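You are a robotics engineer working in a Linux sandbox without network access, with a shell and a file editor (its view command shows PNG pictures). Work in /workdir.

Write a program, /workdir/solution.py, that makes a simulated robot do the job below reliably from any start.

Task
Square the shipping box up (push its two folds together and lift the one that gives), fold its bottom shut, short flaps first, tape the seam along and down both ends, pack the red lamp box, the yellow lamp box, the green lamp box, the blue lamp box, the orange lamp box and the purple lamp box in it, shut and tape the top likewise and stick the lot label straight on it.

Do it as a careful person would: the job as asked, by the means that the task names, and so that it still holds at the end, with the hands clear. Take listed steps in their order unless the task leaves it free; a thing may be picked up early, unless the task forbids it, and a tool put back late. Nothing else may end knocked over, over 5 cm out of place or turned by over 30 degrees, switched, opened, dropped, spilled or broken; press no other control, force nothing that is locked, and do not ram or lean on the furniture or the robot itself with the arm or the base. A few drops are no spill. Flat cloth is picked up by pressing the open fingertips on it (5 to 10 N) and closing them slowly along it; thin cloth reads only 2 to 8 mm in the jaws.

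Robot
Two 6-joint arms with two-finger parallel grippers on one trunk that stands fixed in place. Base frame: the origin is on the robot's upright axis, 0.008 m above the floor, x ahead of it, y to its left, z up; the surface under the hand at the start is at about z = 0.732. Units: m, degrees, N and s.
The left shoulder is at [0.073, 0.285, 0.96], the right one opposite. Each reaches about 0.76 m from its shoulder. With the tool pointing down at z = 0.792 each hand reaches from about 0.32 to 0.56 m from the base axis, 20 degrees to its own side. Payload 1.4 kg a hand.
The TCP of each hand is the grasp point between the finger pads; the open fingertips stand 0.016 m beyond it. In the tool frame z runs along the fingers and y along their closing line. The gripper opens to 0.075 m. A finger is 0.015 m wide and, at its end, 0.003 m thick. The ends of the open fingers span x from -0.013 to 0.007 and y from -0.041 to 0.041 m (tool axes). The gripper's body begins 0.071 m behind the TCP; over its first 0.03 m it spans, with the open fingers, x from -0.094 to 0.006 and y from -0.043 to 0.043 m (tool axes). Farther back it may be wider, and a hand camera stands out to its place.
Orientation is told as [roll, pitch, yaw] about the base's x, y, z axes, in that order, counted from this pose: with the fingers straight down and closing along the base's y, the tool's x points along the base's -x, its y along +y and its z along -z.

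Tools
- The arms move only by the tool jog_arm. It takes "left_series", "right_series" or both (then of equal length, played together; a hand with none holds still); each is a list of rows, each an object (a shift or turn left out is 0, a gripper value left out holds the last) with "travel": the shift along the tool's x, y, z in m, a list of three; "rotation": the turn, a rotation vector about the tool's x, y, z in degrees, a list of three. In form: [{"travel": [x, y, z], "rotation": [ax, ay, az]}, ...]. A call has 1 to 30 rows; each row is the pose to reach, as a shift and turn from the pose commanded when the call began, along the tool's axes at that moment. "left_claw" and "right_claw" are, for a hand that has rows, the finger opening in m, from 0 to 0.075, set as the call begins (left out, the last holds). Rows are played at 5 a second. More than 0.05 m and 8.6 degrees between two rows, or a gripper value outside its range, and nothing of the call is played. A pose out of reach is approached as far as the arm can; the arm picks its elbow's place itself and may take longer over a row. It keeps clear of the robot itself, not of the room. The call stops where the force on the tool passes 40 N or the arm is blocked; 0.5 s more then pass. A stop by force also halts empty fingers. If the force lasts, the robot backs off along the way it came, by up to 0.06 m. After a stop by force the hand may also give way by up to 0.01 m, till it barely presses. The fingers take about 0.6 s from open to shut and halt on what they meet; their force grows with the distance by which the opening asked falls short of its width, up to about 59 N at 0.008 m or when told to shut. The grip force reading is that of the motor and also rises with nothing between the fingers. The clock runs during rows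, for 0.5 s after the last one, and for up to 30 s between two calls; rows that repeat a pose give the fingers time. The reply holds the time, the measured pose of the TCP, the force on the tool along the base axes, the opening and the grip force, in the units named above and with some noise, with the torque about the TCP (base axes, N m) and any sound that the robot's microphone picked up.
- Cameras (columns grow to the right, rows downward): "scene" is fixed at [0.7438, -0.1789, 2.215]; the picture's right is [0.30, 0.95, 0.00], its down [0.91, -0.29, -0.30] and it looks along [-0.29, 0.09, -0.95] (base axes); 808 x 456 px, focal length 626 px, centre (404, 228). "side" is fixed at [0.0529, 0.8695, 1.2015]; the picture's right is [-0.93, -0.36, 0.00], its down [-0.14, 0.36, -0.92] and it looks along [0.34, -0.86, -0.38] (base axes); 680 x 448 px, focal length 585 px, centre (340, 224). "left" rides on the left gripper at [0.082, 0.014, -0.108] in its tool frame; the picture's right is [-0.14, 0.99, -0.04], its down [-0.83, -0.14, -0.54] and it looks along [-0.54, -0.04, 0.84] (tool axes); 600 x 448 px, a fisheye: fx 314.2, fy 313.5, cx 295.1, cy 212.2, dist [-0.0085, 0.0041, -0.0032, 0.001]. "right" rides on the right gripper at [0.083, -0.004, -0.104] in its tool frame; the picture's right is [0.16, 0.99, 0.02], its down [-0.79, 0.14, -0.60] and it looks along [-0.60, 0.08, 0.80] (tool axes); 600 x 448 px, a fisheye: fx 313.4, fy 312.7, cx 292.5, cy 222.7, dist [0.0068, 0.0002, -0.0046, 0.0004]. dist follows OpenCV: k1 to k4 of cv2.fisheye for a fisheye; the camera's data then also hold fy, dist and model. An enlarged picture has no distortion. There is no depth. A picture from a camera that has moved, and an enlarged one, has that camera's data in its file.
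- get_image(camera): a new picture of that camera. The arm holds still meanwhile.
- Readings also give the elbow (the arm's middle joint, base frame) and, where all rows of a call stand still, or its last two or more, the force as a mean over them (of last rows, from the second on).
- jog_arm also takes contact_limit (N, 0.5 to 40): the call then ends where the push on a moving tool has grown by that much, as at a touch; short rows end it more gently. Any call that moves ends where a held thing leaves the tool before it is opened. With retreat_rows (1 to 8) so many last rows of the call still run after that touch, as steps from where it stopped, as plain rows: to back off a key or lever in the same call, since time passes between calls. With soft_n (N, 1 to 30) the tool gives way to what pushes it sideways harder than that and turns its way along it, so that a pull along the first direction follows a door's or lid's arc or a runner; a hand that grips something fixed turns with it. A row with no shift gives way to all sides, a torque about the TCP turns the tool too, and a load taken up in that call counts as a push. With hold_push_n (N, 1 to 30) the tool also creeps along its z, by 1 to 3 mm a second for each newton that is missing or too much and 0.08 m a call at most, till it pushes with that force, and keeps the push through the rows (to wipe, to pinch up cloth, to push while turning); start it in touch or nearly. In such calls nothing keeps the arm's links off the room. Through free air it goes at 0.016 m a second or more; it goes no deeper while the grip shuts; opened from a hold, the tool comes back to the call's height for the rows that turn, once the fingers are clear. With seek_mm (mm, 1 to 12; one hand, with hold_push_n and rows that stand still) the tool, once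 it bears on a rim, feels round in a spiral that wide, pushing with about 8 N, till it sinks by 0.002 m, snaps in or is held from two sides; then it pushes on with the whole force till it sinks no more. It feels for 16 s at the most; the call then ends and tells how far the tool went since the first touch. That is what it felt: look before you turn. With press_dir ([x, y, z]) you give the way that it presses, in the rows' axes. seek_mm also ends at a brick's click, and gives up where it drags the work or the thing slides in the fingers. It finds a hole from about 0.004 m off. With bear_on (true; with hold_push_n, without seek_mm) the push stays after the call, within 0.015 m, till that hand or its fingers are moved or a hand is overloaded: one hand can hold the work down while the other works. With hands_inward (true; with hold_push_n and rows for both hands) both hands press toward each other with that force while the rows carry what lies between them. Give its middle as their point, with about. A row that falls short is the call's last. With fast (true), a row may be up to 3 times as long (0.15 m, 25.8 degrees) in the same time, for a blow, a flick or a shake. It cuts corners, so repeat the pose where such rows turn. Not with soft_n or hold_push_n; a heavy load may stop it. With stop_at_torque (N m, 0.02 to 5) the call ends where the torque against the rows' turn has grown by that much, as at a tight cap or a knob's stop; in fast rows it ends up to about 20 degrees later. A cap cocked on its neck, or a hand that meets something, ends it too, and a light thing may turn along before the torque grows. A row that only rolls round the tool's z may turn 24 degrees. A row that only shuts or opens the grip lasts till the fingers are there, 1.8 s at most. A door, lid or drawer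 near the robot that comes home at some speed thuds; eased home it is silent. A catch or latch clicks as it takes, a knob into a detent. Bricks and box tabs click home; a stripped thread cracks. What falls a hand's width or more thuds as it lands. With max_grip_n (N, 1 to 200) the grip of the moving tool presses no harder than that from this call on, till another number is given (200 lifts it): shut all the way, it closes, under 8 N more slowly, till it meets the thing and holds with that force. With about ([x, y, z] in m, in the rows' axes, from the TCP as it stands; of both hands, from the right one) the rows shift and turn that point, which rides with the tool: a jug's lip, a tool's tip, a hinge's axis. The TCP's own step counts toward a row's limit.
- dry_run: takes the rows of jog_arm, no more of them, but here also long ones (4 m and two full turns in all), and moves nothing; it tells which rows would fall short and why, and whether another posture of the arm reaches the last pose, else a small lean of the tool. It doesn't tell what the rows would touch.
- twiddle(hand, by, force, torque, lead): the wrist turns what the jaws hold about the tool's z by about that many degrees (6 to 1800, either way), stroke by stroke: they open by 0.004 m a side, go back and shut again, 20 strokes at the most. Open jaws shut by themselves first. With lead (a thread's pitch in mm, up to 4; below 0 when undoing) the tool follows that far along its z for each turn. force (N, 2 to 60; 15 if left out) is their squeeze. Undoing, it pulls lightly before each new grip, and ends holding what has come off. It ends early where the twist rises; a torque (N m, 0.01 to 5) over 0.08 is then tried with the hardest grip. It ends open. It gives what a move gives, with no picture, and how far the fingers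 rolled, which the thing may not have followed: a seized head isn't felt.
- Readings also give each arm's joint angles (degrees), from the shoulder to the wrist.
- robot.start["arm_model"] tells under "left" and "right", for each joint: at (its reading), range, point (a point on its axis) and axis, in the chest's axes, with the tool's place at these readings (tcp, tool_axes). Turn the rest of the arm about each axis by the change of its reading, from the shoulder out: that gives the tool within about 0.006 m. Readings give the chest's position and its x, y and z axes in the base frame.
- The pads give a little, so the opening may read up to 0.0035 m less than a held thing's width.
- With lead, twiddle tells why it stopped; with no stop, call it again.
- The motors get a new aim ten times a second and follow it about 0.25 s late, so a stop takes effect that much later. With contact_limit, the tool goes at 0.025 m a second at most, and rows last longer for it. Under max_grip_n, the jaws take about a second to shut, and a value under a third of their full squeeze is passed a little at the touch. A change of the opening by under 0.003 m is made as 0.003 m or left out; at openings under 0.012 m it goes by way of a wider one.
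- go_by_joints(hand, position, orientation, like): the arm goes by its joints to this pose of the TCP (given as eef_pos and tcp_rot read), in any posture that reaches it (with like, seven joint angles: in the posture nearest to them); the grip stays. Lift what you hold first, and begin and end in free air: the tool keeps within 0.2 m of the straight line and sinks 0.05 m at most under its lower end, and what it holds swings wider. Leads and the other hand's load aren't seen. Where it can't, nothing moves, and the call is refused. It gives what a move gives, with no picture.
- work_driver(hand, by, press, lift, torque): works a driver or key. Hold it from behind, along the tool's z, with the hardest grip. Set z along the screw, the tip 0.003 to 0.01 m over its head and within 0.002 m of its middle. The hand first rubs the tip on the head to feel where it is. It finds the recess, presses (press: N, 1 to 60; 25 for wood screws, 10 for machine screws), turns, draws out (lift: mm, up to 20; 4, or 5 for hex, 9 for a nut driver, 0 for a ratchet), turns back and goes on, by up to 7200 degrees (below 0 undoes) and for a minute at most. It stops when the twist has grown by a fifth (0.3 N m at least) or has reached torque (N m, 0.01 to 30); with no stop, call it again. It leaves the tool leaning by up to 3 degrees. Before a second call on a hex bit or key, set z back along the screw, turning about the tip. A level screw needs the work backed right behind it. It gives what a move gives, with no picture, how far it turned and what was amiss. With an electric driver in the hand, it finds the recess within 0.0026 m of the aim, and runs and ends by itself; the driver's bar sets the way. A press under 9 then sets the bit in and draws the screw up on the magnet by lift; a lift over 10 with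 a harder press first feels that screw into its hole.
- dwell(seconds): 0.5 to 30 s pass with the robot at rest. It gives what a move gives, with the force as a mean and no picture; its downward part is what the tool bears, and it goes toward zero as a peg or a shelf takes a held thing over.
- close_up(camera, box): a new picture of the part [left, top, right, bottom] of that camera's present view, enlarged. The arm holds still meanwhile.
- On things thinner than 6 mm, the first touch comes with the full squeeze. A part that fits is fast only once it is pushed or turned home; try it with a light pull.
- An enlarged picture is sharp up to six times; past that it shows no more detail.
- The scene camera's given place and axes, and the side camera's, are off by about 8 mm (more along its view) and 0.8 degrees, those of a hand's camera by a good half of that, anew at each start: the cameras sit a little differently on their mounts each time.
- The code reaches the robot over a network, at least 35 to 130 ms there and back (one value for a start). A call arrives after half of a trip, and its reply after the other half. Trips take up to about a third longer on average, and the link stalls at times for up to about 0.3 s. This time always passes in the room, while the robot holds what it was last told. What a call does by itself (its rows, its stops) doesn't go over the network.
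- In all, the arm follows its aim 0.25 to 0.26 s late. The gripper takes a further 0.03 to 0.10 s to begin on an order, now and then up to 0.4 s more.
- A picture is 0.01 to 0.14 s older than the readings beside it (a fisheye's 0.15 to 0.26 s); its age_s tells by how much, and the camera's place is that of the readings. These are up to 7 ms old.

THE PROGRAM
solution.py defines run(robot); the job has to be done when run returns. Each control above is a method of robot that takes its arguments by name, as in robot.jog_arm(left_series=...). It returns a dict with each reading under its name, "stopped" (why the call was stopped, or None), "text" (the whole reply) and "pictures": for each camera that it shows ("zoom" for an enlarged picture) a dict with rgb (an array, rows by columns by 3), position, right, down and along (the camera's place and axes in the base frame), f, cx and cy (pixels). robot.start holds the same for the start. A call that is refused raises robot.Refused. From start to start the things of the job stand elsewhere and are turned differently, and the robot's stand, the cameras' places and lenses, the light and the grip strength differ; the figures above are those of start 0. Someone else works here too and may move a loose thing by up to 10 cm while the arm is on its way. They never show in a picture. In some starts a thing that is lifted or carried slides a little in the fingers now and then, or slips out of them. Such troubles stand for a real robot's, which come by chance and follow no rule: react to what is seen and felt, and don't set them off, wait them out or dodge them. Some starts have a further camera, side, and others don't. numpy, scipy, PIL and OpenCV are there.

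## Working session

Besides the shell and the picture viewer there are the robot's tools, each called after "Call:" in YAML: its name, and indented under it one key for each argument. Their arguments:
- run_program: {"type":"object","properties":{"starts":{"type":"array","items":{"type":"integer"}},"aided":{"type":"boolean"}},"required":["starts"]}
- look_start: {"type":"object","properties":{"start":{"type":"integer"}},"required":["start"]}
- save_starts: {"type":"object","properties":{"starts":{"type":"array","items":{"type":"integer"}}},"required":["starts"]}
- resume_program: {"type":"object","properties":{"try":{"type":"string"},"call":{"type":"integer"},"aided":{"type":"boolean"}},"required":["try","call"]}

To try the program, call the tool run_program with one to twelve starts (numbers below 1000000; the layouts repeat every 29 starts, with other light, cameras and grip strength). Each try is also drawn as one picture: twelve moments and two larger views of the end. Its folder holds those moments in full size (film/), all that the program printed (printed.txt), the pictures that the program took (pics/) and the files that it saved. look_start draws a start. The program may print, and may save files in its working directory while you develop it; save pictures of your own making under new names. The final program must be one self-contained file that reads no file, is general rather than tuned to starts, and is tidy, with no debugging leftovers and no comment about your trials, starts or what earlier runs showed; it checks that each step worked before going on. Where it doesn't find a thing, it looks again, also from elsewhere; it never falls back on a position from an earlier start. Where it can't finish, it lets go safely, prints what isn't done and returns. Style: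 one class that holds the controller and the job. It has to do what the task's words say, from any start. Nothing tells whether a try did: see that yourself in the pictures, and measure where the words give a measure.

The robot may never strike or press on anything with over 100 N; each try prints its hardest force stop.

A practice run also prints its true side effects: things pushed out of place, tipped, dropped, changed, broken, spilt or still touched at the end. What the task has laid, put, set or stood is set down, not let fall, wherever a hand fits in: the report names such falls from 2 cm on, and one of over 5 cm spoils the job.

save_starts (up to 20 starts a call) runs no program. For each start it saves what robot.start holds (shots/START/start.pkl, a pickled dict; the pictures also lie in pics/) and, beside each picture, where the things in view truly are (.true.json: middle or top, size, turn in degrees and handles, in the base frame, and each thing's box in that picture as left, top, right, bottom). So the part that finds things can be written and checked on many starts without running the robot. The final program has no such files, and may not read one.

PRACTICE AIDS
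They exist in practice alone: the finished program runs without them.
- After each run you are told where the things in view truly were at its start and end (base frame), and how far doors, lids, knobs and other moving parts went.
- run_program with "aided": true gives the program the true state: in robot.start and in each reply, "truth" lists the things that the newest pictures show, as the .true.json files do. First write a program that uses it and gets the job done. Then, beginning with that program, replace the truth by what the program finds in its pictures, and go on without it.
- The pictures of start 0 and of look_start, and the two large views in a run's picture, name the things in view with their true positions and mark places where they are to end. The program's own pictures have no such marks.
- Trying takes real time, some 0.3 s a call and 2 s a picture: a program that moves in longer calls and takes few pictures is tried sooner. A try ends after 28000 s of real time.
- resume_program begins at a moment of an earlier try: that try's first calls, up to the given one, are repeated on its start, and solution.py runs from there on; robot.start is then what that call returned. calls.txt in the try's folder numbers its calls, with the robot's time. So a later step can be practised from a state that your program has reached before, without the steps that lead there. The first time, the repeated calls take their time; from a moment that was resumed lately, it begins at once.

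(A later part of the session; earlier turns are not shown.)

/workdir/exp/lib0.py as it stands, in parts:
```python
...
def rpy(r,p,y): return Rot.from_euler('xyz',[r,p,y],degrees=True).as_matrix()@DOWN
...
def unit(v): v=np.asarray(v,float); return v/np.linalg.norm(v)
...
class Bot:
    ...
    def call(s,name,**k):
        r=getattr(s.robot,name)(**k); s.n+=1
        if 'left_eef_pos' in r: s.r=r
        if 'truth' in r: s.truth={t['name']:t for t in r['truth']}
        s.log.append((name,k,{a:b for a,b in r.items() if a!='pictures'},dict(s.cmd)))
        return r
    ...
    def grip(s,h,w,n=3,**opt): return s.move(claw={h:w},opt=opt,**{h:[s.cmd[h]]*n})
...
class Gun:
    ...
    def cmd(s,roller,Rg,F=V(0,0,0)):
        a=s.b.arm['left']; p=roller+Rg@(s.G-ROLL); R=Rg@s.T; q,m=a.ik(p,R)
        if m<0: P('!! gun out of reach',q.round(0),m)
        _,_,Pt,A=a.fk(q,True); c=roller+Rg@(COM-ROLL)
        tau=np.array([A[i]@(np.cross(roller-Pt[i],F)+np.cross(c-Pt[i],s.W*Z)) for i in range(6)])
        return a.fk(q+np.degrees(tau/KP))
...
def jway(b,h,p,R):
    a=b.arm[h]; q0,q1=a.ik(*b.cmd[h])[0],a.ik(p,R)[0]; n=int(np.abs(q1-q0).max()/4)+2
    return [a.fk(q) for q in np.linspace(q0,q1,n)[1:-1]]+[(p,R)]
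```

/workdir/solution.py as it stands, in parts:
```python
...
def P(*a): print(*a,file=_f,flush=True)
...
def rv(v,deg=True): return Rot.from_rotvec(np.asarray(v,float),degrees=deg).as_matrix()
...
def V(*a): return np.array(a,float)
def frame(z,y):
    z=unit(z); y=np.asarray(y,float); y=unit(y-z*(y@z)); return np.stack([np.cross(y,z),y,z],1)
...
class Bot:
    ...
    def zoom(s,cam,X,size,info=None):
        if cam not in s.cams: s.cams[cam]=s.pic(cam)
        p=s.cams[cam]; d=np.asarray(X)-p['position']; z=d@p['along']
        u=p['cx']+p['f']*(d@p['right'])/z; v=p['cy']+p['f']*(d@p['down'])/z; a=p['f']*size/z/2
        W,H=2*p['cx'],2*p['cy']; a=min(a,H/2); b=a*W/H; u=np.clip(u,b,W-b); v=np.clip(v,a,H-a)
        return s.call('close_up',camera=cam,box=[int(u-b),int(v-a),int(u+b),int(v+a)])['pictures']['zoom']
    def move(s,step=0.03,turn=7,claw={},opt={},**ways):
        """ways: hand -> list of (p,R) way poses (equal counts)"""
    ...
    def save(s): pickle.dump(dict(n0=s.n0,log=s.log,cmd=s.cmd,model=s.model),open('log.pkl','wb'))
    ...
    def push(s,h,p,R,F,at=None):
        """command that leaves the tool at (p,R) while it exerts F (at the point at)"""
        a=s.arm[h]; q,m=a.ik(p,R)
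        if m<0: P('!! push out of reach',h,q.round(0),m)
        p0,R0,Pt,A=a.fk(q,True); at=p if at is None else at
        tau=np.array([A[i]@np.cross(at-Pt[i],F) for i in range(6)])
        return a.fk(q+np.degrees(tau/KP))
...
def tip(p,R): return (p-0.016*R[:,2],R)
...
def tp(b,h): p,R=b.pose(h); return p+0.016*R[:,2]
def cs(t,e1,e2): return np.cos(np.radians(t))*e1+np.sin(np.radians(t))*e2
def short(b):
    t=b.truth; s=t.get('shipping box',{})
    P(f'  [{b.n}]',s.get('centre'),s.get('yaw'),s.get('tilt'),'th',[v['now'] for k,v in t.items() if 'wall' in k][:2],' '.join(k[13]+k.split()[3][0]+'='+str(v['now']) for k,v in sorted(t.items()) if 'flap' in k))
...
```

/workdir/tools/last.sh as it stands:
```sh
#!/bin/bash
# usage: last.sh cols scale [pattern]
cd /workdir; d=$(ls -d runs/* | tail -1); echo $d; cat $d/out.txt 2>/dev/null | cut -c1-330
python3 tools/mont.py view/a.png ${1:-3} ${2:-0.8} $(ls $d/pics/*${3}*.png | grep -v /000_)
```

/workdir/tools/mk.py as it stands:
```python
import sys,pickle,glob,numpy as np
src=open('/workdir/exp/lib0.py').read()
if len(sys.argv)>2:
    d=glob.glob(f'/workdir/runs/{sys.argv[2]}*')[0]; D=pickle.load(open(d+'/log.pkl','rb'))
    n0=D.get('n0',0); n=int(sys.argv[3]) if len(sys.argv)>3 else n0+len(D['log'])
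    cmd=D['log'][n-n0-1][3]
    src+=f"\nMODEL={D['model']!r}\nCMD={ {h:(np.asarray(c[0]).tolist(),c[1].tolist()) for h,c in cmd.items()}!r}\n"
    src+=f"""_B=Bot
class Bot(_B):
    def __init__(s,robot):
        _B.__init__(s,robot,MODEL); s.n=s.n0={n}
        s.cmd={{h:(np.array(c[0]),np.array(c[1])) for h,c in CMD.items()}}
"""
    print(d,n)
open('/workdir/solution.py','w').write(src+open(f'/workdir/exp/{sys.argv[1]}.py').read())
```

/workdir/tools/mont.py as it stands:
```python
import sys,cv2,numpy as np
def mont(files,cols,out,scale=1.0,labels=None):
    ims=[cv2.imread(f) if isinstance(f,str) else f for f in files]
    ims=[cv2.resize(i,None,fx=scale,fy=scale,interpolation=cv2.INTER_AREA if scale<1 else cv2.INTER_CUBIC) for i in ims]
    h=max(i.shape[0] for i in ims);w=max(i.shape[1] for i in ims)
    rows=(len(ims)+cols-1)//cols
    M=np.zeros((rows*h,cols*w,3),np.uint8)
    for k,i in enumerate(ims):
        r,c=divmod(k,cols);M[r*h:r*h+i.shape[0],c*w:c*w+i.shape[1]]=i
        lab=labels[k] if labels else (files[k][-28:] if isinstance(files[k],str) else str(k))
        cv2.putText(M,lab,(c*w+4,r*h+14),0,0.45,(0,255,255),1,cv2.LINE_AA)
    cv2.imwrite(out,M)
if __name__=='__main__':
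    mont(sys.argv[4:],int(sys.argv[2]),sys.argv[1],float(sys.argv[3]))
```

View /workdir/view/a.png

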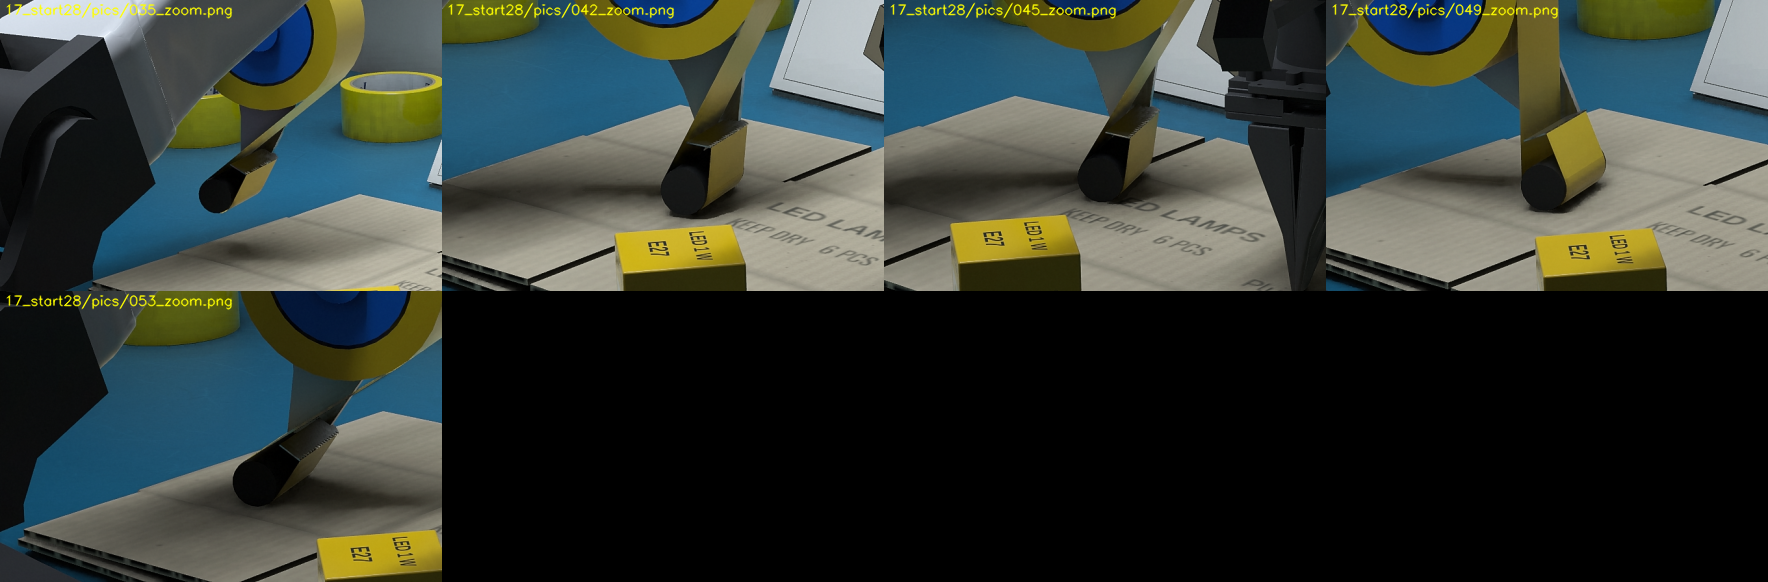

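```bash
cd /workdir
cat > exp/e11.py <<'EOF'
def run(robot):
    b=Bot(robot); T=0.733
    u=cs(-85,X,Y); a=np.cross(Z,u); c=V(0.4705,0.032,0.808)-0.035*a
    def ori(tilt,lean,u): return rv(u*lean)@rv(np.cross(Z,u)*tilt)@frame(-Z,-u)
    def both(c,lean,half,f,u=u): return b.push('left',*tip(c-half*u,ori(-32,lean,u)),f*u+0.5*Z*(f>0),c-half*u),b.push('right',*tip(c+half*u,ori(45,lean,u)),-f*u+0.5*Z*(f>0),c+half*u)
    def play(W,**k): b.move(left=[w[0] for w in W],right=[w[1] for w in W],**k); D=np.linalg.norm(tp(b,'left')-tp(b,'right')); P(b.n,round(D,4),tp(b,'left'),tp(b,'right'),b.r['left_ft_force'],b.r['right_ft_force']); return D
    def look(): b.zoom('side',V(0.44,0.03,0.87),0.4); short(b)
    play([both(c+0.1*Z,30,0.17,0),both(c+0.05*Z,50,0.15,0),both(c,50,0.135,0)],step=0.015)
    play([both(c,50,0.112,5)],step=0.008); look()
    e=V(0.40,0.03,T+0.165)
    for t,dz in [(0.3,0.02),(0.6,0.03),(1,0.04),(1,0.0)]:
        play([both(c+(e-c)*t+dz*Z,50-50*t,0.112,5)],step=0.01,turn=4); look()
    play([both(e,0,0.135,0)],step=0.008); look()
    b.save()
EOF
python3 tools/mk.py e11 013 && python3 tools/dry.py 3
```

```text
/workdir/runs/013_start3 27
1 arms 208 lamps -24 margin 25 40 [ 10.  18. 150. -43.  70.  10.] [ 10.  30. 135. -38.  49.   5.]
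2 arms 125 lamps -19 margin 25 40 [ 16.  19. 148. -45.  70.  14.] [ 16.  30. 134. -41.  49.   8.]
4 arms 125 lamps -1 margin 29 43 [ 14.   8. 134.  -7.  65.  17.] [ 15.  22. 122.  -7.  47.  10.]
6 arms 127 lamps 62 margin 45 43 [ 12.  10. 117.  22.  60.  18.] [ 15.  23. 107.  22.  45.  12.]
8 arms 128 lamps 118 margin 32 31 [10. 20. 93. 56. 55. 18.] [14. 31. 83. 57. 42. 12.]
10 arms 129 lamps 117 margin 34 33 [10. 22. 99. 48. 55. 18.] [14. 33. 88. 49. 42. 12.]
12 arms 142 lamps 93 margin 37 35 [  6.  22. 100.  51.  59.  12.] [10. 34. 88. 53. 45.  7.]
```

```bash
cd /workdir && sed -i 's/both(c+0.1\*Z,30,0.17,0),both(c+0.05\*Z,50,0.15,0),both(c,50,0.135,0)/both(c+0.1*Z,25,0.17,0),both(c+0.05*Z,25,0.14,0),both(c,25,0.122,0)/; s/both(c,50,0.112,5)/both(c,25,0.112,5)/; s/50-50\*t/25-35*t/; s/ori(45,lean/ori(43,lean/' exp/e11.py && python3 tools/mk.py e11 013 && python3 tools/dry.py 3
```

```text
/workdir/runs/013_start3 27
1 arms 181 lamps 18 margin 48 45 [ 10.  21. 127.  -0.  65.  15.] [ 12.  33. 113.   3.  50.   8.]
2 arms 124 lamps 20 margin 48 45 [ 12.  22. 126.  -3.  62.  17.] [ 15.  33. 112.   1.  47.  11.]
4 arms 124 lamps 40 margin 52 44 [ 11.  19. 113.  22.  59.  18.] [ 15.  31. 101.  25.  46.  12.]
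6 arms 125 lamps 98 margin 45 42 [ 10.  22. 100.  43.  56.  18.] [15. 33. 88. 45. 44. 12.]
8 arms 127 lamps 125 margin 19 16 [ 9. 29. 82. 69. 52. 17.] [15. 40. 69. 72. 42. 12.]
10 arms 128 lamps 120 margin 21 18 [ 9. 31. 89. 60. 52. 17.] [15. 42. 76. 64. 42. 12.]
12 arms 141 lamps 95 margin 29 26 [  6.  22. 100.  51.  59.  12.] [11. 34. 87. 54. 47.  8.]
```

Call:
resume_program:
  try: "013_start3"
  call: 27
  aided: true

```text
start 3: the program ran to its end; ended at 51 s after 14 calls; force stops 0; side effects: none; picture: runs/018_start3/film.png
truly, at the start (base frame, m): shipping box middle [0.472, 0.069, 0.735], turned -88.0 degrees; red lamp box middle [0.316, -0.224, 0.777], turned 42.0 degrees; shipping box inside top [0.423, 0.068, 0.811], turned -88.0 degrees; yellow lamp box middle [0.383, -0.257, 0.777], turned -160.0 degrees; green lamp box middle [0.384, -0.418, 0.777], turned -133.0 degrees; blue lamp box middle [0.371, -0.509, 0.777], turned 38.0 degrees; orange lamp box middle [0.493, -0.281, 0.777], turned 177.0 degrees; purple lamp box middle [0.378, -0.332, 0.777], turned -2.0 degrees; lot label middle [0.499, 0.501, 0.808], turned -67.0 degrees; shipping box front bottom flap middle [0.379, 0.066, 0.735], turned to 0.0 degrees (shut 90.0, open 0.0); shipping box back bottom flap middle [0.383, -0.083, 0.744], turned to 0.0 degrees (shut 90.0, open 0.0); shipping box left bottom flap middle [0.382, 0.102, 0.741], turned to 0.0 degrees (shut 90.0, open 0.0); shipping box back wall middle [0.477, -0.081, 0.744], turned to 178.0 degrees (shut 90.0, open 0.0); shipping box left wall middle [0.471, 0.104, 0.741], turned to 2.0 degrees (shut 90.0, open 0.0); shipping box back top flap middle [0.57, -0.078, 0.744], turned to 0.0 degrees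 (shut 90.0, open 0.0); shipping box left top flap middle [0.561, 0.107, 0.741], turned to 0.0 degrees (shut 90.0, open 0.0)
truly, at the end (base frame, m): shipping box middle [0.451, 0.081, 0.735], turned -88.0 degrees; red lamp box middle [0.316, -0.224, 0.777], turned 42.0 degrees; shipping box inside top [0.401, 0.079, 0.811], turned -88.0 degrees; yellow lamp box middle [0.383, -0.257, 0.777], turned -160.0 degrees; green lamp box middle [0.384, -0.418, 0.777], turned -133.0 degrees; blue lamp box middle [0.371, -0.509, 0.777], turned 38.0 degrees; orange lamp box middle [0.493, -0.281, 0.777], turned 177.0 degrees; purple lamp box middle [0.378, -0.332, 0.777], turned -2.0 degrees; lot label middle [0.499, 0.501, 0.808], turned -67.0 degrees; shipping box left bottom flap middle [0.359, 0.159, 0.806], turned to 0.0 degrees (shut 90.0, open 0.0); shipping box right wall middle [0.455, -0.062, 0.804], turned to 65.4 degrees (shut 90.0, open 0.0); shipping box right bottom flap middle [0.365, -0.064, 0.804], turned to -0.0 degrees (shut 90.0, open 0.0); shipping box left wall middle [0.449, 0.161, 0.806], turned to 65.4 degrees (shut 90.0, open 0.0); shipping box back wall middle [0.453, 0.019, 0.875], turned to 114.6 degrees (shut 90.0, open 0.0); shipping box back bottom flap middle [0.359, 0.016, 0.875], turned to 0.0 degrees (shut 90.0, open 0.0); shipping box right top flap middle [0.545, -0.059, 0.804], turned to -0.0 degrees (shut 90.0, open 0.0)
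truly, parts that move: shipping box front bottom flap turns from 90 (shut) to 0 (open) degrees: 0 at the start, 0 to 0.1 on the way, 0.1 at the end; shipping box back bottom flap turns from 90 (shut) to 0 (open) degrees: 0 at the start, 0 to 0 on the way, 0 at the end; shipping box left bottom flap turns from 90 (shut) to 0 (open) degrees: 0 at the start, 0 to 0 on the way, 0 at the end; shipping box back wall turns from 90 (shut) to 0 (open) degrees: 178 at the start, 48.5 to 178 on the way, 114.6 at the end; shipping box left wall turns from 90 (shut) to 0 (open) degrees: 2 at the start, 2 to 131.5 on the way, 65.4 at the end; shipping box back top flap turns from 90 (shut) to 0 (open) degrees: 0 at the start, 0 to 0 on the way, 0 at the end; shipping box left top flap turns from 90 (shut) to 0 (open) degrees: 0 at the start, 0 to 0 on the way, 0 at the end; shipping box front top flap turns from 90 (shut) to 0 (open) degrees: 0 at the start, 0 to 0 on the way, 0 at the end
```

```bash
cd /workdir && tools/last.sh 3 0.75 zoom
```

```text
runs/018_start3
28 0.2438 [0.4257 0.15   0.8106] [ 0.448  -0.0927  0.8111] [0.0, 0.2, 2.2] [0.1, 0.0, 1.0]
29 0.2171 [0.4289 0.1352 0.8169] [ 0.4463 -0.0812  0.8129] [1.8, 6.2, 1.0] [1.1, -5.3, 0.1]
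  [31] [0.469, 0.059, 0.736] -84.0 0 th [68.4, 68.4] bb=-0.0 lb=-0.0 rb=-0.0 rt=-0.0
32 0.1959 [0.4164 0.1241 0.8631] [ 0.4309 -0.0712  0.8573] [-1.4, 1.5, -1.2] [-2.3, -2.6, -1.5]
  [33] [0.461, 0.069, 0.758] -86.0 12 th [55.4, 55.4] bb=-0.0 lb=-0.0 rb=-0.0 rt=-0.0
34 0.1901 [0.4052 0.1223 0.9028] [ 0.4204 -0.0673  0.9025] [-4.7, -1.0, -1.2] [-1.8, -1.0, -0.2]
  [35] [0.451, 0.081, 0.735] -88.0 0 th [114.6, 65.4] bb=0.0 lb=0.0 rb=-0.0 rt=-0.0
36 0.1887 [0.3906 0.1225 0.9482] [ 0.4066 -0.0656  0.9501] [-6.2, 0.0, -1.6] [-3.4, -0.9, -1.7]
  [37] [0.451, 0.081, 0.735] -88.0 0 th [114.6, 65.4] bb=0.0 bt=0.0 lb=0.0 rb=-0.0
38 0.1874 [0.3913 0.1217 0.9105] [ 0.4072 -0.065   0.9125] [-0.2, 0.2, 1.6] [0.6, 0.0, 0.9]
  [39] [0.451, 0.081, 0.735] -88.0 0 th [114.6, 65.4] bb=0.0 bt=0.0 lb=0.0 rb=-0.0
40 0.2666 [0.3876 0.1626 0.8972] [ 0.4115 -0.1029  0.8969] [1.9, -0.1, 1.1] [3.5, 0.7, 0.4]
  [41] [0.451, 0.081, 0.735] -88.0 0 th [65.4, 65.4] bb=0.0 lb=0.0 rb=-0.0 rt=-0.0
```

View /workdir/view/a.png

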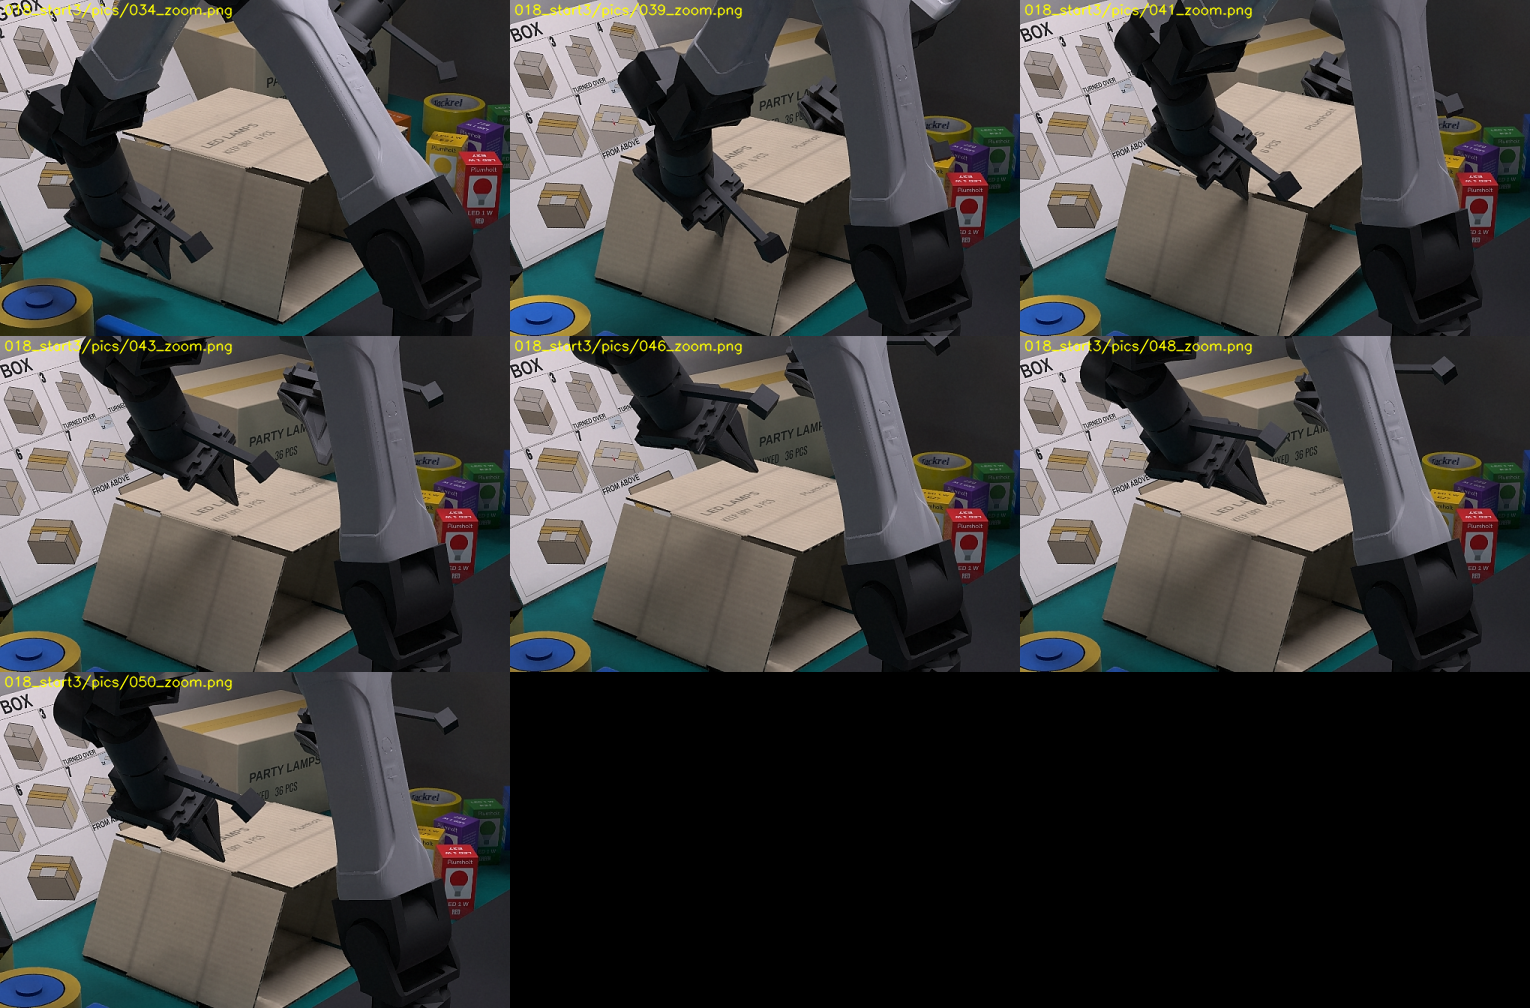

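```bash
cd /workdir && cat > exp/e12.py <<'EOF'
def run(robot):
    b=Bot(robot); T=0.733
    L=V(0.4657,0.175,0.7294); u=unit(V(0.4815,-0.1902,0.7294)-L); a=np.cross(Z,u)
    def ori(tilt,lean,u=u): return rv(u*lean)@rv(np.cross(Z,u)*tilt)@frame(-Z,-u)
    def hold(L,Rr,tl,tr,f,lean,down=3):
        d=unit(Rr-L); return b.push('left',*tip(L,ori(-tl,lean[0])),f*d-down*Z,L),b.push('right',*tip(Rr,ori(tr,lean[1])),-f*d,Rr)
    def play(W,**k): b.move(left=[w[0] for w in W],right=[w[1] for w in W],**k); D=np.linalg.norm(tp(b,'left')-tp(b,'right')); P(b.n,round(D,4),tp(b,'left'),tp(b,'right'),b.r['left_ft_force'],b.r['right_ft_force']); return D
    def look(): b.zoom('side',V(0.44,0.03,0.87),0.4); short(b)
    H=L+0.223*u+0.003*Z
    def W(th,ph): return hold(H+0.222*cs(180-ph,u,Z)-0.003*Z,H+0.149*cs(th,u,Z),np.interp(ph,[0,15,40,55],[28,40,40,45]),np.interp(th,[25,90],[15,45])+np.interp(ph,[40,60],[0,5]),np.interp(th,[25,60],[6,3]),(np.interp(ph,[0,45],[8,20]),np.interp(th,[25,90],[15,25])),3 if ph==0 else 0)
    for phs in [(45,50),(55,)]: play([W(88,p) for p in phs],step=0.01,turn=4); look()
    b.call('dwell',seconds=6); look()
    for phs in [(50,40,30,20,10,0)]: play([W(88,p) for p in phs],step=0.01,turn=4); look()
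    b.move(left=tip(L-0.02*u+0.03*Z,ori(-28,8)),right=tip(H+0.15*Z+0.06*u,ori(45,25)),step=0.01); look()
    b.call('dwell',seconds=6); look()
    b.save()
EOF
python3 tools/mk.py e12 013 23 && python3 tools/dry.py 3
```

```text
/workdir/runs/013_start3 23
1 arms 72 lamps 105 margin 49 46 [ 12.  26. 100.  23.  51.  17.] [17. 31. 99. 13. 48. 16.]
3 arms 62 lamps 104 margin 48 44 [14. 26. 98. 23. 50. 19.] [16. 31. 99. 13. 46. 16.]
7 arms 67 lamps 102 margin 47 45 [ 6. 49. 96. 23. 62.  9.] [17. 31. 99. 16. 52. 16.]
9 arms 197 lamps 89 margin 59 46 [ 3. 45. 95. 29. 63.  6.] [  9.  29. 100.  20.  48.   8.]
```

Call:
resume_program:
  try: "013_start3"
  call: 23
  aided: true

```text
start 3: the program ran to its end; ended at 54 s after 13 calls; force stops 0; side effects: none; picture: runs/019_start3/film.png
truly, at the start (base frame, m): shipping box middle [0.472, 0.069, 0.735], turned -88.0 degrees; red lamp box middle [0.316, -0.224, 0.777], turned 42.0 degrees; shipping box inside top [0.423, 0.068, 0.811], turned -88.0 degrees; yellow lamp box middle [0.383, -0.257, 0.777], turned -160.0 degrees; green lamp box middle [0.384, -0.418, 0.777], turned -133.0 degrees; blue lamp box middle [0.371, -0.509, 0.777], turned 38.0 degrees; orange lamp box middle [0.493, -0.281, 0.777], turned 177.0 degrees; purple lamp box middle [0.378, -0.332, 0.777], turned -2.0 degrees; lot label middle [0.499, 0.501, 0.808], turned -67.0 degrees; shipping box front bottom flap middle [0.379, 0.066, 0.735], turned to 0.0 degrees (shut 90.0, open 0.0); shipping box back bottom flap middle [0.383, -0.083, 0.744], turned to 0.0 degrees (shut 90.0, open 0.0); shipping box left bottom flap middle [0.382, 0.102, 0.741], turned to 0.0 degrees (shut 90.0, open 0.0); shipping box back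 wall middle [0.477, -0.081, 0.744], turned to 178.0 degrees (shut 90.0, open 0.0); shipping box left wall middle [0.471, 0.104, 0.741], turned to 2.0 degrees (shut 90.0, open 0.0); shipping box back top flap middle [0.57, -0.078, 0.744], turned to 0.0 degrees (shut 90.0, open 0.0); shipping box left top flap middle [0.561, 0.107, 0.741], turned to 0.0 degrees (shut 90.0, open 0.0)
truly, at the end (base frame, m): shipping box middle [0.472, 0.052, 0.735], turned -88.0 degrees; red lamp box middle [0.316, -0.224, 0.777], turned 42.0 degrees; shipping box inside top [0.423, 0.05, 0.811], turned -88.0 degrees; yellow lamp box middle [0.383, -0.257, 0.777], turned -160.0 degrees; green lamp box middle [0.384, -0.418, 0.777], turned -133.0 degrees; blue lamp box middle [0.371, -0.509, 0.777], turned 38.0 degrees; orange lamp box middle [0.493, -0.281, 0.777], turned 177.0 degrees; purple lamp box middle [0.378, -0.332, 0.777], turned -2.0 degrees; lot label middle [0.499, 0.501, 0.808], turned -67.0 degrees; shipping box left wall middle [0.468, 0.166, 0.812], turned to 91.7 degrees (shut 90.0, open 0.0); shipping box left bottom flap middle [0.378, 0.163, 0.812], turned to -0.0 degrees (shut 90.0, open 0.0); shipping box right wall middle [0.476, -0.057, 0.812], turned to 91.7 degrees (shut 90.0, open 0.0); shipping box left top flap middle [0.557, 0.17, 0.812], turned to 0.0 degrees (shut 90.0, open 0.0); shipping box right bottom flap middle [0.387, -0.061, 0.811], turned to -0.0 degrees (shut 90.0, open 0.0); shipping box right top flap middle [0.566, -0.054, 0.811], turned to -0.0 degrees (shut 90.0, open 0.0); blue tape gun middle [0.446, 0.343, 0.762], turned 5.0 degrees
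truly, parts that move: shipping box front bottom flap turns from 90 (shut) to 0 (open) degrees: 0 at the start, 0 to 0.1 on the way, 0 at the end; shipping box back bottom flap turns from 90 (shut) to 0 (open) degrees: 0 at the start, 0 to 0 on the way, -0 at the end; shipping box left bottom flap turns from 90 (shut) to 0 (open) degrees: 0 at the start, 0 to 0 on the way, -0 at the end; shipping box back wall turns from 90 (shut) to 0 (open) degrees: 178 at the start, 45 to 178 on the way, 86.2 at the end; shipping box left wall turns from 90 (shut) to 0 (open) degrees: 2 at the start, 2 to 135 on the way, 91.7 at the end; shipping box back top flap turns from 90 (shut) to 0 (open) degrees: 0 at the start, 0 to 0 on the way, 0 at the end; shipping box left top flap turns from 90 (shut) to 0 (open) degrees: 0 at the start, 0 to 0 on the way, 0 at the end; shipping box front top flap turns from 90 (shut) to 0 (open) degrees: 0 at the start, 0 to 0 on the way, 0 at the end
```

```bash
cd /workdir && tools/last.sh 4 0.65 zoom
```

```text
runs/019_start3
24 0.1529 [0.4667 0.1007 0.8892] [ 0.4787 -0.0517  0.8906] [2.1, 3.7, 0.4] [-4.7, -4.1, 1.0]
  [26] [0.469, 0.029, 0.818] -83.0 50 th [135.0, 135.0] bb=-0.0 lb=-0.0 lt=0.0 rb=-0.0
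27 0.1516 [0.4699 0.0912 0.9003] [ 0.4822 -0.0595  0.8886] [-0.2, 6.3, 0.1] [-1.5, -5.4, 1.2]
  [28] [0.47, 0.026, 0.823] -84.0 54 th [135.0, 135.0] bb=-0.0 lb=-0.0 lt=0.0 rb=-0.0
  [30] [0.47, 0.026, 0.823] -84.0 54 th [135.0, 135.0] bb=-0.0 lb=-0.0 lt=0.0 rb=-0.0
31 0.2623 [0.4615 0.1667 0.7307] [ 0.4717 -0.0477  0.8816] [-2.9, 0.5, 0.5] [0.4, -0.9, 0.5]
  [32] [0.472, 0.052, 0.735] -88.0 0 th [93.8, 93.8] lb=-0.0 lt=0.0 rb=-0.0 rt=-0.0
  [34] [0.472, 0.052, 0.735] -88.0 0 th [91.7, 91.7] lb=-0.0 lt=0.0 rb=-0.0 rt=-0.0
  [36] [0.472, 0.052, 0.735] -88.0 0 th [91.7, 91.7] lb=-0.0 lt=0.0 rb=-0.0 rt=-0.0
```

View /workdir/view/a.png

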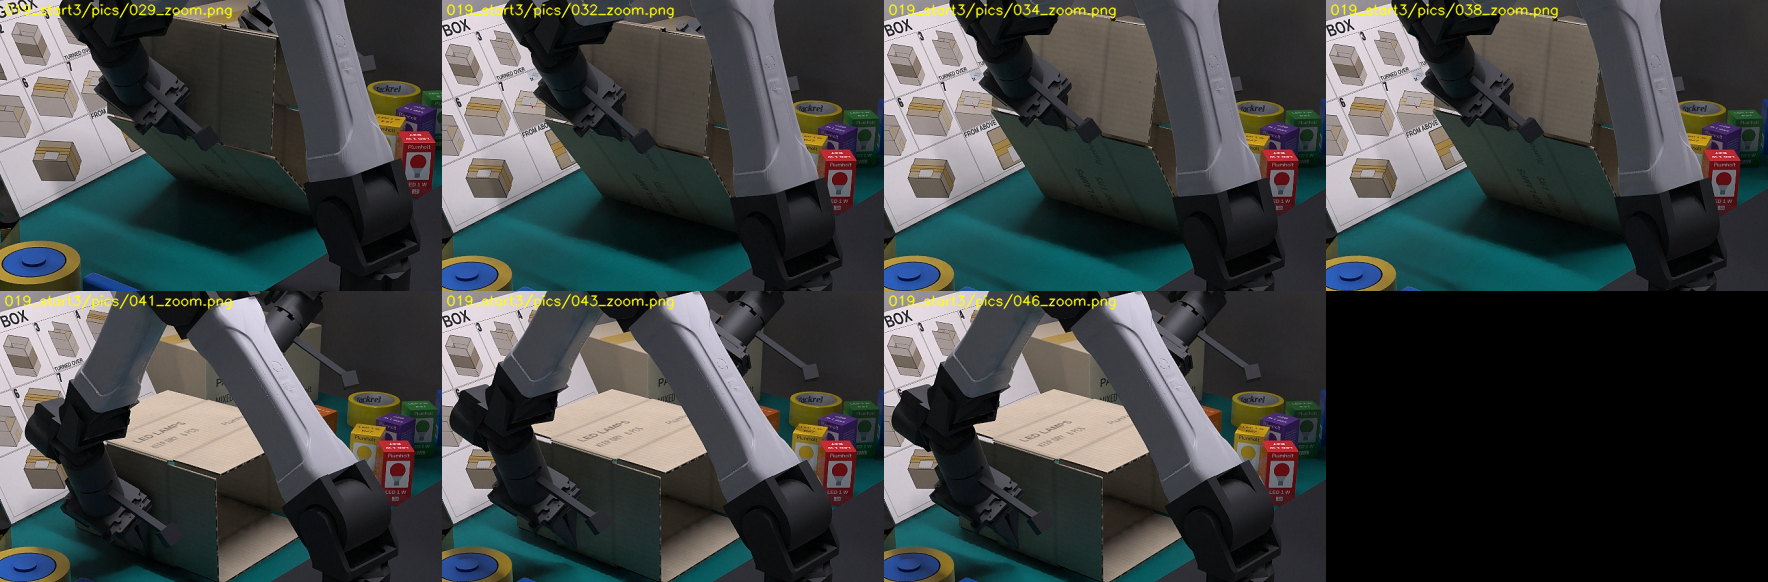

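```bash
cd /workdir
cat > exp/e11.py <<'EOF'
def run(robot):
    b=Bot(robot); T=0.733
    u=cs(-88,X,Y); a=np.cross(Z,u); c=V(0.472,0.0545,0.812)-0.035*a
    def ori(tilt,lean,u): return rv(u*lean)@rv(np.cross(Z,u)*tilt)@frame(-Z,-u)
    def both(c,lean,half,f,u=u): return b.push('left',*tip(c-half*u,ori(-34,lean,u)),f*u+0.5*Z*(f>0),c-half*u),b.push('right',*tip(c+half*u,ori(34,lean,u)),-f*u+0.5*Z*(f>0),c+half*u)
    def play(W,**k): b.move(left=[w[0] for w in W],right=[w[1] for w in W],**k); D=np.linalg.norm(tp(b,'left')-tp(b,'right')); P(b.n,round(D,4),tp(b,'left'),tp(b,'right'),b.r['left_ft_force'],b.r['right_ft_force']); return D
    def look(): b.zoom('side',V(0.44,0.03,0.87),0.4); short(b)
    play([both(c+0.05*Z,30,0.15,0),both(c,40,0.135,0)],step=0.015)
    play([both(c,40,0.113,6)],step=0.008); look()
    e=V(0.40,0.03,T+0.165)
    for t,dz in [(0.3,0.02),(0.6,0.03),(1,0.04),(1,0.0)]:
        play([both(c+(e-c)*t+dz*Z,40-55*t,0.113,6)],step=0.01,turn=4); look()
    play([both(e,0,0.135,0)],step=0.008); look()
    b.save()
EOF
python3 tools/mk.py e11 019 && python3 tools/dry.py 3
```

```text
/workdir/runs/019_start3 36
1 arms 204 lamps 18 margin 37 45 [  2.  18. 138. -18.  59.   4.] [ 20.  24. 130. -21.  68.  14.]
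2 arms 112 lamps 23 margin 37 45 [  8.  18. 138. -22.  56.   9.] [ 25.  25. 128. -24.  66.  18.]
4 arms 112 lamps 61 margin 41 50 [  8.  16. 120.  14.  55.  11.] [ 22.  22. 112.  10.  60.  20.]
6 arms 114 lamps 115 margin 45 48 [  8.  22. 100.  43.  52.  12.] [19. 28. 92. 40. 54. 20.]
8 arms 116 lamps 144 margin 10 9 [ 9. 37. 73. 78. 49. 12.] [17. 43. 62. 79. 48. 17.]
10 arms 118 lamps 134 margin 12 11 [ 9. 38. 79. 70. 49. 12.] [17. 44. 69. 71. 48. 17.]
12 arms 132 lamps 101 margin 21 20 [ 5. 25. 97. 54. 56.  8.] [14. 30. 90. 53. 57. 14.]
```

Call:
resume_program:
  try: "019_start3"
  call: 36
  aided: true

```text
start 3: the program ran to its end; ended at 68 s after 14 calls; force stops 0; side effects: none; picture: runs/020_start3/film.png
truly, at the start (base frame, m): shipping box middle [0.472, 0.069, 0.735], turned -88.0 degrees; red lamp box middle [0.316, -0.224, 0.777], turned 42.0 degrees; shipping box inside top [0.423, 0.068, 0.811], turned -88.0 degrees; yellow lamp box middle [0.383, -0.257, 0.777], turned -160.0 degrees; green lamp box middle [0.384, -0.418, 0.777], turned -133.0 degrees; blue lamp box middle [0.371, -0.509, 0.777], turned 38.0 degrees; orange lamp box middle [0.493, -0.281, 0.777], turned 177.0 degrees; purple lamp box middle [0.378, -0.332, 0.777], turned -2.0 degrees; lot label middle [0.499, 0.501, 0.808], turned -67.0 degrees; shipping box front bottom flap middle [0.379, 0.066, 0.735], turned to 0.0 degrees (shut 90.0, open 0.0); shipping box back bottom flap middle [0.383, -0.083, 0.744], turned to 0.0 degrees (shut 90.0, open 0.0); shipping box left bottom flap middle [0.382, 0.102, 0.741], turned to 0.0 degrees (shut 90.0, open 0.0); shipping box back wall middle [0.477, -0.081, 0.744], turned to 178.0 degrees (shut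 90.0, open 0.0); shipping box left wall middle [0.471, 0.104, 0.741], turned to 2.0 degrees (shut 90.0, open 0.0); shipping box back top flap middle [0.57, -0.078, 0.744], turned to 0.0 degrees (shut 90.0, open 0.0); shipping box left top flap middle [0.561, 0.107, 0.741], turned to 0.0 degrees (shut 90.0, open 0.0)
truly, at the end (base frame, m): shipping box middle [0.365, 0.075, 0.735], turned -50.0 degrees; red lamp box middle [0.316, -0.224, 0.777], turned 42.0 degrees; shipping box inside top [0.327, 0.043, 0.811], turned -50.0 degrees; yellow lamp box middle [0.383, -0.257, 0.777], turned -160.0 degrees; green lamp box middle [0.384, -0.418, 0.777], turned -133.0 degrees; blue lamp box middle [0.371, -0.509, 0.777], turned 38.0 degrees; orange lamp box middle [0.493, -0.281, 0.777], turned 177.0 degrees; purple lamp box middle [0.378, -0.332, 0.777], turned -2.0 degrees; lot label middle [0.499, 0.501, 0.808], turned -67.0 degrees; shipping box back top flap middle [0.463, 0.105, 0.883], turned to 0.0 degrees (shut 90.0, open 0.0); shipping box right bottom flap middle [0.382, -0.084, 0.808], turned to -0.0 degrees (shut 90.0, open 0.0); shipping box left top flap middle [0.375, 0.203, 0.809], turned to -0.2 degrees (shut 90.0, open 0.0); shipping box back wall middle [0.392, 0.044, 0.883], turned to 105.7 degrees (shut 90.0, open 0.0); shipping box back bottom flap middle [0.32, -0.016, 0.883], turned to 0.2 degrees (shut 90.0, open 0.0); shipping box left wall middle [0.306, 0.145, 0.809], turned to 74.3 degrees (shut 90.0, open 0.0); shipping box right wall middle [0.451, -0.026, 0.808], turned to 74.3 degrees (shut 90.0, open 0.0)
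truly, parts that move: shipping box front bottom flap turns from 90 (shut) to 0 (open) degrees: 0 at the start, 0 to 0 on the way, 0 at the end; shipping box back bottom flap turns from 90 (shut) to 0 (open) degrees: 0 at the start, 0 to 0.2 on the way, 0.2 at the end; shipping box left bottom flap turns from 90 (shut) to 0 (open) degrees: 0 at the start, 0 to 0 on the way, -0 at the end; shipping box back wall turns from 90 (shut) to 0 (open) degrees: 178 at the start, 45 to 178 on the way, 105.7 at the end; shipping box left wall turns from 90 (shut) to 0 (open) degrees: 2 at the start, 2 to 135 on the way, 74.3 at the end; shipping box back top flap turns from 90 (shut) to 0 (open) degrees: 0 at the start, 0 to 0 on the way, 0 at the end; shipping box left top flap turns from 90 (shut) to 0 (open) degrees: 0 at the start, -0.3 to 0 on the way, -0.2 at the end; shipping box right wall turns from 90 (shut) to 0 (open) degrees: 131.5 at the start, 62.4 to 135 on the way, 74.3 at the end
```

```bash
cd /workdir && tools/last.sh 4 0.65 zoom
```

```text
runs/020_start3
37 0.2706 [0.4328 0.1886 0.814 ] [ 0.4438 -0.0818  0.8149] [0.6, 0.1, 2.2] [0.3, 0.2, 0.9]
38 0.2175 [0.4304 0.1588 0.8172] [ 0.4461 -0.0581  0.8202] [0.1, 6.1, -0.4] [2.1, -6.2, -0.5]
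  [40] [0.476, 0.066, 0.735] -86.0 0 th [79.7, 79.7] bb=0.0 lb=-0.0 rb=-0.0 rt=-0.0
41 0.2185 [0.4195 0.155  0.8581] [ 0.4316 -0.0632  0.856 ] [-0.1, 5.0, -2.2] [0.7, -5.4, -1.4]
  [42] [0.443, 0.063, 0.766] -87.0 13 th [76.6, 76.6] bb=0.0 lb=-0.0 rb=-0.0 rt=-0.0
43 0.2186 [0.4074 0.1482 0.8967] [ 0.4217 -0.0699  0.8964] [-4.3, 4.2, -1.4] [-3.2, -6.1, -1.1]
  [44] [0.407, 0.055, 0.803] -85.0 29 th [73.6, 73.7] bb=0.0 lb=-0.0 rb=-0.0 rt=-0.0
45 0.2049 [0.393  0.1319 0.9453] [ 0.405  -0.0726  0.9434] [-4.0, 2.3, -0.8] [-3.0, -2.9, -2.3]
  [46] [0.341, 0.042, 0.842] -69.0 45 th [63.4, 63.4] bb=0.0 lb=-0.0 rb=-0.0 rt=-0.0
47 0.1902 [0.3942 0.1216 0.9164] [ 0.4061 -0.068   0.9068] [-0.2, 0.3, 0.8] [4.6, 0.4, -0.8]
  [48] [0.355, 0.061, 0.787] -62.0 20 th [65.9, 114.1] bb=0.0 bt=0.0 lt=-0.3 rb=-0.0
49 0.267 [0.3953 0.1637 0.8966] [ 0.4044 -0.1032  0.8965] [1.9, -1.0, -0.4] [2.0, 0.6, -0.2]
  [50] [0.365, 0.075, 0.735] -50.0 0 th [105.7, 74.3] bb=0.2 bt=0.0 lt=-0.2 rb=-0.0
```

View /workdir/view/a.png

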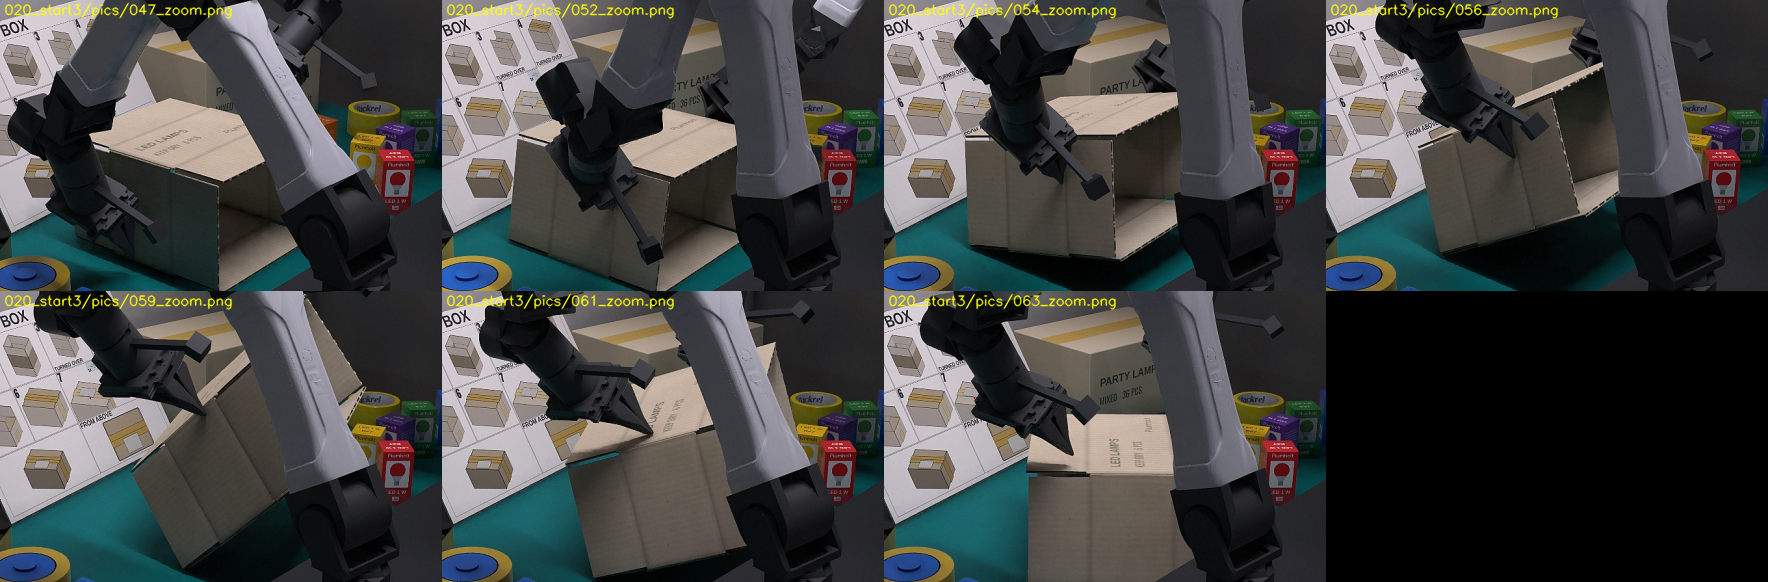

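```bash
cd /workdir
cat > exp/e13.py <<'EOF'
def run(robot):
    b=Bot(robot); T=0.733
    yaw=-88; u=cs(yaw,X,Y); a=np.cross(Z,u); K=V(0.472,0.0565,0.888)-0.0555*a   # crease of the upper flap
    def hand(K,yaw,pitch,back=0.025,skew=25,side=0.0):
        u=cs(yaw,X,Y); a=np.cross(Z,u); d=cs(-pitch,a,Z)
        return tip(K-back*d+side*u,frame(cs(skew,d,u),np.cross(u,d)))
    def look(): b.zoom('side',V(0.44,0.03,0.87),0.4); short(b)
    l,r=b.cmd['left'],b.cmd['right']
    b.move(left=[(l[0]+V(0,0.03,0.2),l[1])],right=[(V(0.33,-0.3,0.95),rpy(0,-10,0))],claw={'left':0.05})
    b.move(left=jway(b,'left',*hand(K+0.08*Z,yaw,25,0.1)))
    b.move(left=[hand(K-0.075*a,yaw,15)]); look()
    b.move(left=[hand(K,yaw,15)],step=0.015); look()
    b.grip('left',0); look()
    yaw2=-55; a2=np.cross(Z,cs(yaw2,X,Y)); E=V(0.42,0.03,T)-0.075*a2
    def Kof(phi): return E+0.239*cs(phi+38.9,-a2,Z)
    b.move(left=[hand(K+0.04*Z,yaw,45)],step=0.01,turn=5); look()
    b.move(left=[hand(Kof(55)+0.012*Z,yaw2,100)],step=0.01,turn=5); look()
    b.move(left=[hand(Kof(p),yaw2,np.interp(p,[55,90],[100,90])) for p in(60,70,80,90)],step=0.01,turn=5); look()
    b.grip('left',0.04); b.move(left=[hand(Kof(90),yaw2,90,0.095)]); look()
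    b.save()
EOF
python3 tools/mk.py e13 019 && python3 tools/dry.py 3
```

```text
/workdir/runs/019_start3 36
1 arms 295 lamps 70 margin 17 29 [-2. 32. 69. 71. 62.  1.] [  0.   0. 110.  59.  90.   0.]
2 arms 232 lamps 113 margin 19 29 [ 66. -18. 142.  -5. 127. -61.] [  0.   0. 110.  59.  90.   0.]
3 arms 246 lamps 113 margin 13 29 [ 70.  18. 162. -70. 135. -70.] [  0.   0. 110.  59.  90.   0.]
5 arms 242 lamps 113 margin 14 29 [ 54.  23. 155. -71. 120. -76.] [  0.   0. 110.  59.  90.   0.]
7 arms 249 lamps 113 margin 17 29 [ 54.  23. 155. -71. 120. -76.] [  0.   0. 110.  59.  90.   0.]
9 arms 236 lamps 113 margin 22 29 [ 46.  -2. 129.   4. 101. -58.] [  0.   0. 110.  59.  90.   0.]
11 arms 213 lamps 113 margin 20 29 [ 38.  26.  64.  68.  74. -11.] [  0.   0. 110.  59.  90.   0.]
13 arms 216 lamps 113 margin 21 29 [ 26.  34.  66.  58.  78. -27.] [  0.   0. 110.  59.  90.   0.]
15 arms 259 lamps 113 margin 30 29 [ 26.  34.  66.  58.  78. -27.] [  0.   0. 110.  59.  90.   0.]
16 arms 262 lamps 113 margin 10 29 [ 26.  39.  41.  78.  78. -27.] [  0.   0. 110.  59.  90.   0.]
```

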